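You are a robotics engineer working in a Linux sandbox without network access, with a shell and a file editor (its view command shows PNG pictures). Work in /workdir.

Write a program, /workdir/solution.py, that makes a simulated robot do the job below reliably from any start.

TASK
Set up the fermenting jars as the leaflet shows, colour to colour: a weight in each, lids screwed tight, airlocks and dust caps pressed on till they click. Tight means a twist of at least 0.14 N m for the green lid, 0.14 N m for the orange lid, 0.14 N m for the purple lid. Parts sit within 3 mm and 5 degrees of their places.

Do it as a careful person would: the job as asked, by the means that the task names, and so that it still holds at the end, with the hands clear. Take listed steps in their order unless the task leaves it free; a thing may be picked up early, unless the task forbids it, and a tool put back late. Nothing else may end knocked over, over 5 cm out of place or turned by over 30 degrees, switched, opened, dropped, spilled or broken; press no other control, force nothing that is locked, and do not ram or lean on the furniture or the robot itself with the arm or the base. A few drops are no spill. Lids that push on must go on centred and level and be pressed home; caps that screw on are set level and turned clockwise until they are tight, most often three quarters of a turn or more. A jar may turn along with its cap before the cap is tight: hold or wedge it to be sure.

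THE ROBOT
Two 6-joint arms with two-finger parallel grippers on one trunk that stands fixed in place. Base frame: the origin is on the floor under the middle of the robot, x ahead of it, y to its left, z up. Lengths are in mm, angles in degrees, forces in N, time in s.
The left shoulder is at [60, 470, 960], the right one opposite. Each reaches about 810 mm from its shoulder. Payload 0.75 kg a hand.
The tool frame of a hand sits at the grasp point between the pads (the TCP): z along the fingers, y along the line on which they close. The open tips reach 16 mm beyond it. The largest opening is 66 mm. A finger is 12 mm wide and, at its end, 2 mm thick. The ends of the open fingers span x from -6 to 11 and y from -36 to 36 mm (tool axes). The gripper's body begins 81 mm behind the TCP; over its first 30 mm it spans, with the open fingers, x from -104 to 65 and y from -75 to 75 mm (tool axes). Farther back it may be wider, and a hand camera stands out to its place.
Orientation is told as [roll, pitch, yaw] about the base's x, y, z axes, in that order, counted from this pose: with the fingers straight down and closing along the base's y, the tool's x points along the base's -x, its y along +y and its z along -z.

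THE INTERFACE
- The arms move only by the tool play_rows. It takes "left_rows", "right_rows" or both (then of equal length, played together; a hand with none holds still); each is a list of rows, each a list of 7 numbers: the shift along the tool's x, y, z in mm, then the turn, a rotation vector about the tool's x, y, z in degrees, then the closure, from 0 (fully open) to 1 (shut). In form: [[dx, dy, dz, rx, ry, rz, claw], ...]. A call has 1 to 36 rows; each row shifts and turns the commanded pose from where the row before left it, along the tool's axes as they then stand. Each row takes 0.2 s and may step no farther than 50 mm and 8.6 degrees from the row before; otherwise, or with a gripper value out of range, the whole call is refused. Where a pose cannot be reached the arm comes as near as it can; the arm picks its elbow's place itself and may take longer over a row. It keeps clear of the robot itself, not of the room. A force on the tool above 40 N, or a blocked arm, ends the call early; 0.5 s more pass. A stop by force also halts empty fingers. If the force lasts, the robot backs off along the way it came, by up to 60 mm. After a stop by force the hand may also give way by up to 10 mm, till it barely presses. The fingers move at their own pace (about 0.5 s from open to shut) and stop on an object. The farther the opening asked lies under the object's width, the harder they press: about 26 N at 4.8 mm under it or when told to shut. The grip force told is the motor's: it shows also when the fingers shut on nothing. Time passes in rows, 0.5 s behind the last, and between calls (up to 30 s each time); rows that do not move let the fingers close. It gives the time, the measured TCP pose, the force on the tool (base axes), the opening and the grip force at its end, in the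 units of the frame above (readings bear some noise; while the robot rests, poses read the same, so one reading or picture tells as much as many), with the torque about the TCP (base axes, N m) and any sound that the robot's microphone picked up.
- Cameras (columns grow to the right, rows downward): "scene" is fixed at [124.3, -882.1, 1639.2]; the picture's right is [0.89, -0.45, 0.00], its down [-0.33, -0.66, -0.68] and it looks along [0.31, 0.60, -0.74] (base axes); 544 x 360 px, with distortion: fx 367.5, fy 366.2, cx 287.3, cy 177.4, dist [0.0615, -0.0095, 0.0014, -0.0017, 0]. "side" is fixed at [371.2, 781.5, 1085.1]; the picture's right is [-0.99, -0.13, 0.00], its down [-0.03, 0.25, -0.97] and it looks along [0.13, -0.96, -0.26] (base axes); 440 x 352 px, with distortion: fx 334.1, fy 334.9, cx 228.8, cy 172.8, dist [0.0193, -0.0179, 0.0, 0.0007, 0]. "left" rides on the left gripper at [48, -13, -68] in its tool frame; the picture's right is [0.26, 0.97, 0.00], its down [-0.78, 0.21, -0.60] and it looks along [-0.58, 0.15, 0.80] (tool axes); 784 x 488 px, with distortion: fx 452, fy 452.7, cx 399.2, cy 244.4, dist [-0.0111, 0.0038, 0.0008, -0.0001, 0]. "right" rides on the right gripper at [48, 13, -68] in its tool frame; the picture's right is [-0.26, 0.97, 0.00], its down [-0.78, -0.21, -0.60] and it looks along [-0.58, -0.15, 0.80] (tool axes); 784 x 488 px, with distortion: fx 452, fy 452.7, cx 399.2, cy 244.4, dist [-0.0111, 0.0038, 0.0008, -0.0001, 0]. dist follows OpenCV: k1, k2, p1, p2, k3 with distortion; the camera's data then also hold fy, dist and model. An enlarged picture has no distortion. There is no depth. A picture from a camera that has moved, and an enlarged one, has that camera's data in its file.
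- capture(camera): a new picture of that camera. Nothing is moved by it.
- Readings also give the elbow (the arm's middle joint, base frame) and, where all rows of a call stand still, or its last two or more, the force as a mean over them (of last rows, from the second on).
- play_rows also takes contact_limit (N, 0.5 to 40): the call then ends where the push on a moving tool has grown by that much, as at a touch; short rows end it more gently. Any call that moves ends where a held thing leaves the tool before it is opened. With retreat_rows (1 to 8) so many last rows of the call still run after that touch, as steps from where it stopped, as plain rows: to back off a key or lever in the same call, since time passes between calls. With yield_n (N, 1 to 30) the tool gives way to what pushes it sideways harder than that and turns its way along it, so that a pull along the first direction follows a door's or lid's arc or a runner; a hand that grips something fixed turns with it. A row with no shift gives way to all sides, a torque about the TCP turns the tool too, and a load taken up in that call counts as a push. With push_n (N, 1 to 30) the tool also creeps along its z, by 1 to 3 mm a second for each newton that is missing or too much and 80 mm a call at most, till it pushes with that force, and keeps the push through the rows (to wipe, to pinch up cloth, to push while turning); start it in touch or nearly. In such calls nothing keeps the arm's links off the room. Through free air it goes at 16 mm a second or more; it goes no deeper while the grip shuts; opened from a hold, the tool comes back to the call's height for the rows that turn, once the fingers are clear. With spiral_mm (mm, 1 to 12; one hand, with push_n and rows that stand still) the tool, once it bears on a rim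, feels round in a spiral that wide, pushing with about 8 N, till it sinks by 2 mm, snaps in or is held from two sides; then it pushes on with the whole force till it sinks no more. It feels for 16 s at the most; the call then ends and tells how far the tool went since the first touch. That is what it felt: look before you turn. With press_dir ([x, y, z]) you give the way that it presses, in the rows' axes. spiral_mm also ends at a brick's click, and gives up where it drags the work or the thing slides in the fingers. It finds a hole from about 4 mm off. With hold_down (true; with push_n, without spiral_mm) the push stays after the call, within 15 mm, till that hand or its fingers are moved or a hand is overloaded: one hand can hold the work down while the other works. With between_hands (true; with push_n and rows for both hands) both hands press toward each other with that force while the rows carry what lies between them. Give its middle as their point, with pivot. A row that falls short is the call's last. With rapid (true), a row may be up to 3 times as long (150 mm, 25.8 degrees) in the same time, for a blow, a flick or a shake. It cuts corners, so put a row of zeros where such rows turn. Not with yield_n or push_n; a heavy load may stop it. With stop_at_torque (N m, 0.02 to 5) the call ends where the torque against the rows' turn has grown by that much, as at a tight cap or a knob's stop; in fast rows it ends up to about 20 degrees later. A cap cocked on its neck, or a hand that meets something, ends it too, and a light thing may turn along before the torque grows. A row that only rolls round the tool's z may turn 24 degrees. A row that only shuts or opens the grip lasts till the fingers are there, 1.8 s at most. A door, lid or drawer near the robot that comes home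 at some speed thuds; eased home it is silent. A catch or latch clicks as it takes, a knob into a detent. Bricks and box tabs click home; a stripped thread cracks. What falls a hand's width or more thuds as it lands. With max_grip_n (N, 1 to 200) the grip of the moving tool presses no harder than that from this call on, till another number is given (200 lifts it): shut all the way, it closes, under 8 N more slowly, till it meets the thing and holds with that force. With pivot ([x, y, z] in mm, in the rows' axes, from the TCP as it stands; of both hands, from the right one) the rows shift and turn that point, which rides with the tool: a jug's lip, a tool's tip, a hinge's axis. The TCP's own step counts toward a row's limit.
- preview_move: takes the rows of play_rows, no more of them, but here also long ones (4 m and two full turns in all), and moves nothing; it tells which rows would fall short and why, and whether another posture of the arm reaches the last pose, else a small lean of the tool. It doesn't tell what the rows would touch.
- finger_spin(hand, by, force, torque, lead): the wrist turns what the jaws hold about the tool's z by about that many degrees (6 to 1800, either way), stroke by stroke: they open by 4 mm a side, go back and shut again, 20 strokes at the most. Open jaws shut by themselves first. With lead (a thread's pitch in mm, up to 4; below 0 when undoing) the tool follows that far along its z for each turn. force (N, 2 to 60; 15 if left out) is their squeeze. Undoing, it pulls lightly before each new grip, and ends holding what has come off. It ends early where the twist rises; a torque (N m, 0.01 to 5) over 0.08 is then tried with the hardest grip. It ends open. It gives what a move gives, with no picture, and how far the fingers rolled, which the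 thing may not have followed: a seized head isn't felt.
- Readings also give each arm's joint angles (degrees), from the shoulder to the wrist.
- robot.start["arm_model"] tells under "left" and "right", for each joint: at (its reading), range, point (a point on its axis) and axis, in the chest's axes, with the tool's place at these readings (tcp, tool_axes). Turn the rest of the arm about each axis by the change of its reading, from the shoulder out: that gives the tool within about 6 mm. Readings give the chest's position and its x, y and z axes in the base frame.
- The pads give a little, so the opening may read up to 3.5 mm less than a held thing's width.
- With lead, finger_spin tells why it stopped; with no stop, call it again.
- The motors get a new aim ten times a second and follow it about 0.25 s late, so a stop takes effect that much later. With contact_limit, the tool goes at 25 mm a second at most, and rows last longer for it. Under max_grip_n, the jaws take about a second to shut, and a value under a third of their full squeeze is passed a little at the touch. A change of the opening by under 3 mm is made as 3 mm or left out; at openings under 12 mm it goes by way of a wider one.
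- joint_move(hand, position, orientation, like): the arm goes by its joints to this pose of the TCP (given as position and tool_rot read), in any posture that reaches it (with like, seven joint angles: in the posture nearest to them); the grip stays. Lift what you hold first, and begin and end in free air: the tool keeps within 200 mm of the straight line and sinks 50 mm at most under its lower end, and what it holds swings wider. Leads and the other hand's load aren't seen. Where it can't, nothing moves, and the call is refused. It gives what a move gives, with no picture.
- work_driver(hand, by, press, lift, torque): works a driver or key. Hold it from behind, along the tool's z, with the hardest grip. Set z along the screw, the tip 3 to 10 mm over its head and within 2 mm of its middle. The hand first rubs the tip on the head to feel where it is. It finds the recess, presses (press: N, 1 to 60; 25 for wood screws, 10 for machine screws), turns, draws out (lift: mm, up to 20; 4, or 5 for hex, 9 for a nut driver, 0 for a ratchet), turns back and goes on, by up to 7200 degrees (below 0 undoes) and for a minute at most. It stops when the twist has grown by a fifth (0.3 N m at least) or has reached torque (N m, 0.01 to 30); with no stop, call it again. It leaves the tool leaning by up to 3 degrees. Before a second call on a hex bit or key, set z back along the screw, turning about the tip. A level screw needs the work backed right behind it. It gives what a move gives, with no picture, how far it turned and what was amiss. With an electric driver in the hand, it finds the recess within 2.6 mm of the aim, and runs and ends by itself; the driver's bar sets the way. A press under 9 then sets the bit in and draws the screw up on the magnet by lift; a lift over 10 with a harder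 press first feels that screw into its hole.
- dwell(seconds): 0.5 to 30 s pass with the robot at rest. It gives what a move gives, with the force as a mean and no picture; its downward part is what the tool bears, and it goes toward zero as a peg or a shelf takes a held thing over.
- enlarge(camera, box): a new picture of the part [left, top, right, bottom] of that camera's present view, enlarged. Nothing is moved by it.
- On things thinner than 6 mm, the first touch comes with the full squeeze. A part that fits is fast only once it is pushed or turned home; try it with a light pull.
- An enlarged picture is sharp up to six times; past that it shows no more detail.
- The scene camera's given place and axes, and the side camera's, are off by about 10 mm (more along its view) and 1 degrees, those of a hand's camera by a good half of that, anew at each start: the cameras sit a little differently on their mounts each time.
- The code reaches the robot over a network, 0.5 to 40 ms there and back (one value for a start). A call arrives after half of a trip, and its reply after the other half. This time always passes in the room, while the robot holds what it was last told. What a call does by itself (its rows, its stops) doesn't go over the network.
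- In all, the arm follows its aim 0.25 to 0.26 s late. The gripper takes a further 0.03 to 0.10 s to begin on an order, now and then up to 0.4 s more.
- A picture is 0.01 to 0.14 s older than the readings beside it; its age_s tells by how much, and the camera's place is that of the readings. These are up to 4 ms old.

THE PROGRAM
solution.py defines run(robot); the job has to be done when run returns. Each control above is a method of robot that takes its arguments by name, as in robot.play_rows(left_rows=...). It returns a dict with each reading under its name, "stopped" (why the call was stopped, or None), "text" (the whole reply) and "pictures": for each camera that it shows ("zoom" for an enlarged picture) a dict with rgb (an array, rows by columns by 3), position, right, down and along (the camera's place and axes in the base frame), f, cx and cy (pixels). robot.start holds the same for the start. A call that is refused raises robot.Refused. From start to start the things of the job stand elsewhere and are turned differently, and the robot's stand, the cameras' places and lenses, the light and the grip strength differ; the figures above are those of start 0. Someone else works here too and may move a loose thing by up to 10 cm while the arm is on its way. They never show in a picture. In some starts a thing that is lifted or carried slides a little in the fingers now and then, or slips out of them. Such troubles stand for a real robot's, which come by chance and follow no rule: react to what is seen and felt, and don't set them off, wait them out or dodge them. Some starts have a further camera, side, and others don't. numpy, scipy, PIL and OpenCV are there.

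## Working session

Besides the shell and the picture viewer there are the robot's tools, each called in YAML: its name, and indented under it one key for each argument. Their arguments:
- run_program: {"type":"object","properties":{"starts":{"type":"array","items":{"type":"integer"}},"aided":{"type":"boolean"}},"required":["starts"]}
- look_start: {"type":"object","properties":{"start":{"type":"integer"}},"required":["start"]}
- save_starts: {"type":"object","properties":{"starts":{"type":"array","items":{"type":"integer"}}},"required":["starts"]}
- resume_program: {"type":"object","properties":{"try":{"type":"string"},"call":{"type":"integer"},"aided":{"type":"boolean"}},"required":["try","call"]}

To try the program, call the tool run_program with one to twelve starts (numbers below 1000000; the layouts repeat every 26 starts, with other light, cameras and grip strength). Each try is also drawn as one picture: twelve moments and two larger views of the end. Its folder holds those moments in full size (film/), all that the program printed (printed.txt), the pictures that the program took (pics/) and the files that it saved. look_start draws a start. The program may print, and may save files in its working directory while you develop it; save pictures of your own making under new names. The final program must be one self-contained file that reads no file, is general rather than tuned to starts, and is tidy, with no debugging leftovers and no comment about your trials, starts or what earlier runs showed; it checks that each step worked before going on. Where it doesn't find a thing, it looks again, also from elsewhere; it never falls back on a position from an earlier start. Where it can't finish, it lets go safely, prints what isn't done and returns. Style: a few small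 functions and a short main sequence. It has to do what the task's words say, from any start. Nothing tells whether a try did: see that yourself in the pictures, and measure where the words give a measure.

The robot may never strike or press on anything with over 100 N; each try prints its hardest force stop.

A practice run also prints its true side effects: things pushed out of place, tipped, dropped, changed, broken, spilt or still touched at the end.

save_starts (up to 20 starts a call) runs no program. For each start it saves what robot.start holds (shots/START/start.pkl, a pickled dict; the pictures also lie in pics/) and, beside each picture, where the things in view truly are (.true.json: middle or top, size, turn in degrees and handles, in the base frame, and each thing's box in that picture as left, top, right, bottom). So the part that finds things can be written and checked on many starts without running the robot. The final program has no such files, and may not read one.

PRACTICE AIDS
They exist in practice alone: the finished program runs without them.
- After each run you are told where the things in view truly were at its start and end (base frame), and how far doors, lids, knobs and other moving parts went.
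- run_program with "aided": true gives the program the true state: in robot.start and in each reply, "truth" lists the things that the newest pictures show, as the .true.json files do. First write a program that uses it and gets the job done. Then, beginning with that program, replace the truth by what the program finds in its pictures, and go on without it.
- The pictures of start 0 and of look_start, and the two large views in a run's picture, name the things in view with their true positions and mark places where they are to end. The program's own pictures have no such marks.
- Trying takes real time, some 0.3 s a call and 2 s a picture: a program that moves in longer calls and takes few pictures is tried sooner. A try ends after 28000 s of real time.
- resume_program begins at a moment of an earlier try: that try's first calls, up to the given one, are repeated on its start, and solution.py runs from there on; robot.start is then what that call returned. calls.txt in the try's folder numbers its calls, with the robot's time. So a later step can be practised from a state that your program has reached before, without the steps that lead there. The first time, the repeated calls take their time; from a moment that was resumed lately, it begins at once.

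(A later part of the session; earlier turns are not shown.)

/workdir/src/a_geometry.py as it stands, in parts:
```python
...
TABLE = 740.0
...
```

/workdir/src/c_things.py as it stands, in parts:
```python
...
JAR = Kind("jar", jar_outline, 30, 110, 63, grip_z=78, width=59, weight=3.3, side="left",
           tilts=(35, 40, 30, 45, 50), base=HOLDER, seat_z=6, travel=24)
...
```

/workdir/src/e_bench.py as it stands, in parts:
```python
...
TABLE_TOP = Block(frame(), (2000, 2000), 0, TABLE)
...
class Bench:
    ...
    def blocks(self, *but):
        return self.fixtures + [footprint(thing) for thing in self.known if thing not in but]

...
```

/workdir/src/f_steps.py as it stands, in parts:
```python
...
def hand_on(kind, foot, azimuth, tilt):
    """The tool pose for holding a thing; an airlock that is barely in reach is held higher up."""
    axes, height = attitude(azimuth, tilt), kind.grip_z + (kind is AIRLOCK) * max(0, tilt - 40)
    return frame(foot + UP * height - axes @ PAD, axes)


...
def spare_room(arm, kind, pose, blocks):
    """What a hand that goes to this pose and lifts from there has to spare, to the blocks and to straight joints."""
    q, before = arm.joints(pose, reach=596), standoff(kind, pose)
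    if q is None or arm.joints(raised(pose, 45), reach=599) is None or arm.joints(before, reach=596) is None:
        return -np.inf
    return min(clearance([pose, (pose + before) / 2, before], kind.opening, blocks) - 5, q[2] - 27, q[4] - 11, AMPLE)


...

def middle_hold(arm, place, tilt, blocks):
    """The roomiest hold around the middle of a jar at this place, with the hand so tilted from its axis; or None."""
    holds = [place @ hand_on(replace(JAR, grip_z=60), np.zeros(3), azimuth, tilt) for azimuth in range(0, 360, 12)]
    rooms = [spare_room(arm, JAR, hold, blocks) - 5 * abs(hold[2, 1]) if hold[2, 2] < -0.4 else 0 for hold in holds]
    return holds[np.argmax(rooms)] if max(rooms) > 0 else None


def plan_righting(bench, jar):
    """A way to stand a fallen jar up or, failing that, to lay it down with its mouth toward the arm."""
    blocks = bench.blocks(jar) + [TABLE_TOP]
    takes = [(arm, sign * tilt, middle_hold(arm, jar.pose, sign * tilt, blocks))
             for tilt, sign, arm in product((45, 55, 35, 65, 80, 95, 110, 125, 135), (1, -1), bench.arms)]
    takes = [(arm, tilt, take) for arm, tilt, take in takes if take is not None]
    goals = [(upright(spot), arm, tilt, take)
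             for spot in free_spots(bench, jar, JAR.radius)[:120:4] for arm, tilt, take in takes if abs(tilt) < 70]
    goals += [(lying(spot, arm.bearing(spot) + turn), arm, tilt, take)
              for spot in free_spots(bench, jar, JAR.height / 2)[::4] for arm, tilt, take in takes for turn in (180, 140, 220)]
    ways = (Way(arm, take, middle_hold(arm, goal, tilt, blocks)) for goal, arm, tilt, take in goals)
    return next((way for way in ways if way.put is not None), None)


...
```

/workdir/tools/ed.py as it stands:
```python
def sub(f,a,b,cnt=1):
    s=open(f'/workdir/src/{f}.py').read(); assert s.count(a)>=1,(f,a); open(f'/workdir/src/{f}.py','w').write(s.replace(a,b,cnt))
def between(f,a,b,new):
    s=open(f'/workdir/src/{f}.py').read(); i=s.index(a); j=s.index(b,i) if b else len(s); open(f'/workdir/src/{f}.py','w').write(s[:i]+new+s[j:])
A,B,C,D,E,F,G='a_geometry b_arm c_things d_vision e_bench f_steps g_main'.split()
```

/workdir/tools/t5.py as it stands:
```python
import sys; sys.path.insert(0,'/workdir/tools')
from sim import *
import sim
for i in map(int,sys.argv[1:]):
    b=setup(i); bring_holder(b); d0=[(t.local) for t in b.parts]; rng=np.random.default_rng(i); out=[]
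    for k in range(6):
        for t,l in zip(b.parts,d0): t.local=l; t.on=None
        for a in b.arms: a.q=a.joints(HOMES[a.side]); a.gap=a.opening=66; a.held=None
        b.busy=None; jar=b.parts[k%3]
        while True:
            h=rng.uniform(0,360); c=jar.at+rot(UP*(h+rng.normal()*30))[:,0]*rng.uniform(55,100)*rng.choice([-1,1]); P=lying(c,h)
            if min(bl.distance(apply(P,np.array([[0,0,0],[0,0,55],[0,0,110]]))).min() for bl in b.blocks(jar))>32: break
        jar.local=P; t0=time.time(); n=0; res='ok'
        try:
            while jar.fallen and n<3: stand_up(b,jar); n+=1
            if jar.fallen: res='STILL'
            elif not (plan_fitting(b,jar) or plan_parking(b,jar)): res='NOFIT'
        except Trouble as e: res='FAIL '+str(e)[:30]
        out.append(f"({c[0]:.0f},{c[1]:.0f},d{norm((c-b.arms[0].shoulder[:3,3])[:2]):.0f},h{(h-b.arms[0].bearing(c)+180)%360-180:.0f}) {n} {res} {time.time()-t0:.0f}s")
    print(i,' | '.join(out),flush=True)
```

```bash
cd /workdir && python3 - <<'E'
import sys; sys.path.insert(0,'tools')
from ed import *
between(F,'def middle_hold(','def plan_righting(','''def middle_hold(arm, place, tilt, blocks):
    """The roomiest hold around the middle of a jar at this place, with the hand so tilted from its axis; or None."""
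    holds = [place @ hand_on(replace(JAR, grip_z=60), np.zeros(3), azimuth, tilt) for azimuth in range(0, 360, 6)]
    rooms = [spare_room(arm, JAR, hold, blocks) * (1 - abs(hold[2, 1])) if hold[2, 2] < -0.3 else 0 for hold in holds]
    return holds[np.argmax(rooms)] if max(rooms) > 0 else None


''')
sub(F,"blocks = bench.blocks(jar) + [TABLE_TOP]\n    takes","blocks = bench.blocks(jar) + [replace(TABLE_TOP, top=TABLE - 4)]\n    takes")
sub(F,"(45, 55, 35, 65, 80, 95, 110, 125, 135)","(45, 55, 35, 65, 80, 95, 110, 125, 140)")
E
(timeout 550 python3 tools/t5.py 0 1 2 3 4 > tmp/a.txt 2>&1 & timeout 550 python3 tools/t5.py 5 6 7 8 18 > tmp/b.txt 2>&1; wait); cat tmp/a.txt tmp/b.txt | tr '|' '\n' | grep -v ' ok '
```

```text
 (650,62,d718,h-79) 0 FAIL there is no way to take the or 0s 
 (630,181,d639,h109) 0 FAIL there is no way to take the or 1s 
 (624,210,d621,h46) 0 FAIL the left arm finds no free way 1s
 (652,133,d681,h103) 0 FAIL there is no way to take the or 1s 
 (673,152,d691,h-87) 0 FAIL there is no way to take the or 1s 
 (642,89,d696,h-28) 0 FAIL there is no way to take the or 1s 
 (661,103,d704,h-12) 0 FAIL there is no way to take the pu 1s 
 (649,4,d751,h143) 0 FAIL there is no way to take the or 0s 
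 (680,123,d710,h127) 0 FAIL there is no way to take the or 1s 
 (612,160,d633,h-17) 0 FAIL there is no way to take the gr 1s 
 (667,112,d705,h148) 0 FAIL there is no way to take the or 1s 
 (653,216,d645,h-110) 0 FAIL there is no way to take the or 1s 
 (660,133,d688,h169) 0 FAIL there is no way to take the or 1s 
8 (650,24,d740,h-10) 0 FAIL the left arm finds no free way 1s 
 (647,273,d619,h-48) 1 FAIL the left arm finds no free way 3s 
 (673,89,d721,h86) 0 FAIL there is no way to take the pu 0s 
 (639,273,d612,h15) 0 FAIL the left arm finds no free way 1s
 (467,335,d429,h-0) 0 FAIL the left arm finds no free way 2s 
```

```bash
cd /workdir && wc -l src/*.py && ls bak runs | tail -40
```

```text
   93 src/a_geometry.py
  203 src/b_arm.py
  248 src/c_things.py
  292 src/d_vision.py
  156 src/e_bench.py
  476 src/f_steps.py
   16 src/g_main.py
  112 src/rec.py
 1596 total
017_start2
017_start21
017_start29
017_start38
017_start45
018_start0
018_start10
018_start14
018_start31
018_start44
018_start59
019_start12
020_start12
021_start1
021_start12
021_start21
021_start33
021_start50
021_start6
022_start50
023_start1
023_start12
023_start21
023_start29
023_start33
023_start44
023_start50
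023_start6
024_start55
024_start57
024_start60
024_start61
024_start63
024_start65
024_start67
024_start69
024_start71
024_start72
024_start74
024_start76
```

```bash
cd /workdir && cat src/a_geometry.py src/b_arm.py
```

```text
"""Sets up three fermenting jars as their leaflet shows.

The hand cameras find the parts and, in the same pictures, the errors of the arms. The lids have
to be turned by a hand that points straight down, which the arms can't do where the holder
stands; so the empty holder is brought near, filled step by step and slid back to its place.
Lengths are in mm, angles in degrees, forces in N.
"""
from contextlib import suppress
from dataclasses import dataclass, field, replace
from itertools import islice, product

import cv2
import numpy as np
from scipy.spatial.transform import Rotation

TABLE = 740.0
UP = np.array([0.0, 0.0, 1.0])
FINGERS_DOWN = np.diag([-1.0, 1.0, -1.0])


class Trouble(Exception):
    """A step did not go as it should."""


# ---------------------------------------------------------------- geometry

def rot(vector):
    return cv2.Rodrigues(np.radians(np.array(vector, float)))[0]


def frame(point=(0, 0, 0), turn=np.eye(3)):
    pose = np.eye(4)
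    pose[:3, :3], pose[:3, 3] = turn, point
    return pose


def upright(point, yaw=0.0):
    return frame(point, rot(UP * yaw))


def yaw_of(pose):
    return np.degrees(np.arctan2(pose[1, 0], pose[0, 0]))


def inv(pose):
    return frame(-pose[:3, :3].T @ pose[:3, 3], pose[:3, :3].T)


def apply(pose, points):
    return points @ pose[:3, :3].T + pose[:3, 3]


def shifted(pose, shift):
    return frame(pose[:3, 3] + shift, pose[:3, :3])


def raised(pose, by):
    return shifted(pose, UP * by)


def backed(pose, by):
    """A tool pose drawn back along its fingers."""
    return shifted(pose, -by * pose[:3, 2])


def nudged(pose, step):
    """The pose shifted by step[:3] and turned about its own origin by step[3:]."""
    return frame(pose[:3, 3] + step[:3], rot(step[3:]) @ pose[:3, :3])


def difference(a, b):
    """The step that nudges pose b onto pose a."""
    return np.r_[a[:3, 3] - b[:3, 3], np.degrees(cv2.Rodrigues(a[:3, :3] @ b[:3, :3].T)[0].ravel())]


def attitude(azimuth, tilt):
    """Axes of a hand whose fingers are tilted from the vertical to point toward the azimuth."""
    return rot(UP * azimuth) @ rot([0, -tilt, 0]) @ FINGERS_DOWN


def norm(vector):
    return np.linalg.norm(vector, axis=-1)


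def solve(misfit, weights, x, sigma, scale):
    """One robust Gauss-Newton step on misfit(x); sigma holds x near zero, misfits far over scale count little."""
    prior, start, step = np.array(sigma, float) ** -2, misfit(x), np.zeros(len(x))
    slopes = np.array([misfit(x + 1e-3 * axis) - start for axis in np.eye(len(x))]) / 1e-3
    for _ in range(4):
        weighted = slopes * weights / (1 + ((start + step @ slopes) / scale) ** 2) / max(scale / 2, 0.5) ** 2
        step = -np.linalg.solve(weighted @ slopes.T + np.diag(prior), weighted @ start + prior * x)
    return x + step


# ---------------------------------------------------------------- arms

LINKS = [(0, 0, 0), (0, 0, 0), (59.55, 0, 300), (0, 0, 200), (0, 0, 100), (0, 0, 104.7)]
JOINT_RANGE = np.array([(-170, -100, 12, -110, 9, -170), (170, 70, 172, 110, 121, 170)])   # as far as it is used
STIFFNESS = np.radians([43, 238, 227, 78, 80, 10.4])     # N m per degree
FRICTION = np.array([28, 20, 19, 8, 5, 33]) / 100        # degrees by which a moving joint trails
GEAR_LOSS = 0.45                                         # and what it trails more for each degree that it is bent
JOINT_STEP = np.array([3.5, 4, 5, 7, 6, 8])              # degrees per row
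WRIST = 199.7                                            # from the wrist's middle to the TCP
WIDEST = 66.0
FINGER = np.array([[(x, y, z) for x in xs for y in ys] for z, xs, ys in   # cross-sections, y from the pad outward
                   [(16, (-2.4, 7.4), (0, 2.1)), (-14, (-13, 13.6), (3, 15)), (-28, (-18, 19), (4, 19)), (-42, (-24, 29), (5, 27)),
                    (-55, (-27, 29), (5, 28))]])


class Arm:
    """One arm, commanded in joint angles so that sag, friction and pushes can be allowed for."""

    def __init__(self, robot, side):
        self.robot, self.side = robot, side
        self.sign = sign = -1 if side == "left" else 1
        self.shoulder = frame([60, -470 * sign, 960])
        self.axes = np.array([(0, 0, sign), (0, 1, 0), (0, 1, 0)] + [(0, 0, sign), (0, 1, 0), (0, 0, sign)], float)
        camera_axes = [[-0.256 * sign, 0.9667, 0], [-0.7757, -0.2055 * sign, -0.5967], [-0.5768, -0.1527 * sign, 0.8024]]
        self.mount = frame([47.55, 12.46 * sign, -68.07], Rotation.from_matrix(camera_axes).as_matrix().T)
        self.optics = robot.start["pictures"][side]
        self.errors = np.zeros(18)   # of the joints' zeros, the shoulder's pose and the camera's mount
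        self.opening, self.load, self.heard = WIDEST, 0.0, ""
        self.held = None             # the thing in the fingers
        self.took = None             # the tool pose at which that was taken
        self.read(robot.start)
        self.command = self.q

    def chain(self, q):
        poses = [np.eye(4)]
        for link, axis, angle in zip(LINKS, self.axes, q):
            poses.append(poses[-1] @ frame(link, rot(axis * angle)))
        return poses[1:] + [poses[-1] @ frame([0, 0, 95])]

    def jacobian(self, q):
        chain = self.chain(q)
        axes = np.array([pose[:3, :3] @ axis for pose, axis in zip(chain, self.axes)])
        levers = np.array([chain[-1][:3, 3] - pose[:3, 3] for pose in chain[:-1]]) / 1000
        return np.hstack([np.cross(axes, levers), axes]).T

    def tool(self, q, errors=None):
        """Where the tool truly is at these joint readings."""
        errors = self.errors if errors is None else errors
        return nudged(self.shoulder, errors[6:12]) @ self.chain(q + errors[:6])[-1]

    def lens(self, errors=None):
        """The hand camera's pose in the tool frame."""
        return nudged(np.eye(4), (self.errors if errors is None else errors)[12:]) @ self.mount

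    @property
    def pose(self):
        return self.tool(self.q)

    def bearing(self, point):
        return np.degrees(np.arctan2(point[1] - self.shoulder[1, 3], point[0] - self.shoulder[0, 3]))

    def joints(self, pose, near=None, reach=603):
        """The joint readings at this tool pose, or None where the arm can't take it."""
        pose = inv(nudged(self.shoulder, self.errors[6:12])) @ pose
        wrist = pose[:3, 3] - WRIST * pose[:3, 2]
        upper, fore, crank = 305.85, 300.0, 11.227
        if not 170 < norm(wrist) < reach:
            return None
        bend = np.arccos((wrist @ wrist - upper ** 2 - fore ** 2) / (2 * upper * fore))
        swing = np.degrees(np.arctan2(wrist[1], wrist[0]))
        pitch = np.degrees(np.arctan2(norm(wrist[:2]), wrist[2])
                           - np.arctan2(fore * np.sin(bend), upper + fore * np.cos(bend)))
        hand = (rot(UP * swing) @ rot([0, pitch + np.degrees(bend), 0])).T @ pose[:3, :3]
        wrist_angles = np.degrees([self.sign * np.arctan2(hand[1, 2], hand[0, 2]), np.arccos(np.clip(hand[2, 2], -1, 1)),
                                   self.sign * np.arctan2(hand[2, 1], -hand[2, 0])])
        q = np.r_[self.sign * swing, pitch - crank, np.degrees(bend) + crank, wrist_angles] - self.errors[:6]
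        if near is not None:
            q[5] = near[5] + (q[5] - near[5] + 180) % 360 - 180
        return q if (q > JOINT_RANGE[0]).all() and (q < JOINT_RANGE[1]).all() else None

    def read(self, reply):
        """Takes the readings over; the tool's pose refines the more coarsely told joint angles."""
        side = self.side
        q = np.delete(reply[side + "_joint angles"], 2)
        axes = Rotation.from_euler("xyz", reply[side + "_tool_rot"], degrees=True).as_matrix() @ FINGERS_DOWN
        rest = difference(frame(reply[side + "_position"], axes), self.shoulder @ self.chain(q)[-1])
        slopes = self.jacobian(q) * np.repeat([np.radians(1000), 1], 3)[:, None]
        self.q = q + np.linalg.solve(slopes.T @ slopes + np.eye(6), slopes.T @ rest)
        self.gap, self.twist = reply[side + "_finger_gap"], reply[side + "_moment"][2]
        self.heard += str(reply.get("heard") or "")

    def sag(self, q):
        """Degrees by which the arm's own weight bends each joint."""
        chain = self.chain(q)
        at = [pose[:3, 3] for pose in chain]
        weights = [(2, 0.2 * at[1] + 0.8 * at[2], 6.4), (3, (at[2] + at[3]) / 2, 1.5), (4, (at[3] + at[4]) / 2, 1.9),
                   (6, apply(chain[-1], np.array([-10, 0, -105])), 5.3)]
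        levers = [sum((centre - at[joint]) * weight for link, centre, weight in weights if link > joint) for joint in range(6)]
        axes = [pose[:3, :3] @ axis for pose, axis in zip(chain, self.axes)]
        return (np.cross(levers, UP) * axes).sum(1) / 1000 / STIFFNESS

    def aim(self, q, heading, force):
        """The command that brings the joints to q, moving the way of heading's signs, with the tool exerting force."""
        bend = self.sag(q) + self.jacobian(q)[:3].T @ (np.array(force, float) + UP * self.load) / STIFFNESS
        return q + bend + np.sign(heading) * (FRICTION + GEAR_LOSS * np.abs(bend))

    def call(self, control, **arguments):
        """Runs one of the robot's controls; raises Trouble where that is refused or ends early."""
        try:
            reply = control(**arguments)
        except self.robot.Refused as refusal:
            raise Trouble(f"a move of the {self.side} arm was refused: {refusal}") from None
        self.read(reply)
        if reply["stopped"] or "approached as far" in reply["text"]:
            self.command = self.q + self.sag(self.q)
            raise Trouble(f"the {self.side} arm was stopped: {reply['stopped'] or 'out of reach'}")

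    def jump(self, q):
        """A move by the joints through free air, after which the command is known exactly."""
        command = self.aim(q, np.round(q - self.q), (0, 0, 0))
        pose = self.shoulder @ self.chain(command)[-1]
        angles = Rotation.from_matrix(pose[:3, :3] @ FINGERS_DOWN).as_euler("xyz", degrees=True)
        self.call(self.robot.joint_move, hand=self.side, position=pose[:3, 3].tolist(), orientation=angles.tolist(),
                  like=np.insert(command, 2, 0).tolist())
        self.command = command

    def play(self, commands):
        """Plays the joint commands as rows."""
        poses = [self.chain(q)[-1] for q in [self.command, *commands]]
        rows = [[*difference(inv(a) @ b, np.eye(4)).tolist(), 1 - self.opening / WIDEST] for a, b in zip(poses, poses[1:])]
        for first in range(0, len(rows), 36):
            self.call(self.robot.play_rows, **{self.side + "_rows": rows[first:first + 36]})
            self.command = commands[:first + 36][-1]

    def follow(self, path, force=(0, 0, 0), rest=2):
        """Moves through the joint angles of the path, about one a row."""
        commands, reached, heading = [self.command], self.q, np.zeros(6)
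        for q in path:
            moves = np.abs(q - reached) > 0.08
            heading, reached = np.where(moves, q - reached, heading), np.where(moves, q, reached)
            last, command = commands[-1], self.aim(q, heading, force)
            step = difference(self.chain(command)[-1], self.chain(last)[-1])
            parts = int(max(norm(step[:3]) / 45, norm(step[3:]) / 8.2, np.abs(command - last).max() / 8)) + 1
            commands += list(np.linspace(last, command, parts + 1)[1:])
        self.play(commands[1:] + [commands[-1]] * rest)

    def line(self, start, goal, step=25):
        """The eased straight path from the joint angles start to the pose goal, or None."""
        begin = self.tool(start)
        way = difference(goal, begin)
        count = int(max(norm(way[:3]) / step, norm(way[3:]) / min(6, step / 3))) + 1
        path = [start]
        for part in eased(count):
            path.append(self.joints(nudged(begin, way * part), path[-1], reach=605.5))
            if path[-1] is None or np.abs(path[-1] - path[-2]).max() > 25:
                return None
        return path[1:]

    def ascent(self, start, height):
        """The path from the joint angles start up to a height, drawn in where the reach ends; or None."""
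        begin, path = self.tool(start), [start]
        rise = max(0, height - begin[2, 3])
        for part in eased(int(np.ceil(rise / 25))):
            pose = shifted(begin, UP * rise * part)
            wrist = (backed(pose, WRIST) - nudged(self.shoulder, self.errors[6:12]))[:3, 3]
            inward = min(0, np.sqrt(599 ** 2 - wrist[2] ** 2) / norm(wrist[:2]) - 1) * wrist * (1, 1, 0)
            path.append(self.joints(shifted(pose, inward), path[-1]))
            if path[-1] is None:
                return None
        return path

    def move(self, goal, step=25, force=(0, 0, 0)):
        path = self.line(self.q, goal, step)
        if path is None:
            raise Trouble(f"the {self.side} arm can't take a straight way")
        self.follow(path, force)

    def rise(self, by):
        self.follow(self.ascent(self.q, self.pose[2, 3] + by) or [self.q])

    def settle(self, goal, axes=np.eye(3)[:2], within=1.2):
        """Corrects a miss of the goal along these axes."""
        for _ in range(3):
            if norm(axes @ (self.pose - goal)[:3, 3]) > within:
                self.move(goal)

    def grip(self, opening):
        self.opening = opening
        self.play([self.command] * 3)


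def eased(count):
    """Fractions of a way that start and end gently."""
    if count < 3:
        return np.arange(1, count + 1) / count
    return (1 - np.cos(np.linspace(0, np.pi, int(count * 1.4) + 1)[1:])) / 2


def swing(start, goal):
    """The eased path that is straight in the joints."""
    return [start + (goal - start) * part for part in eased(int(np.max(np.abs(goal - start) / JOINT_STEP)) + 1)]
```

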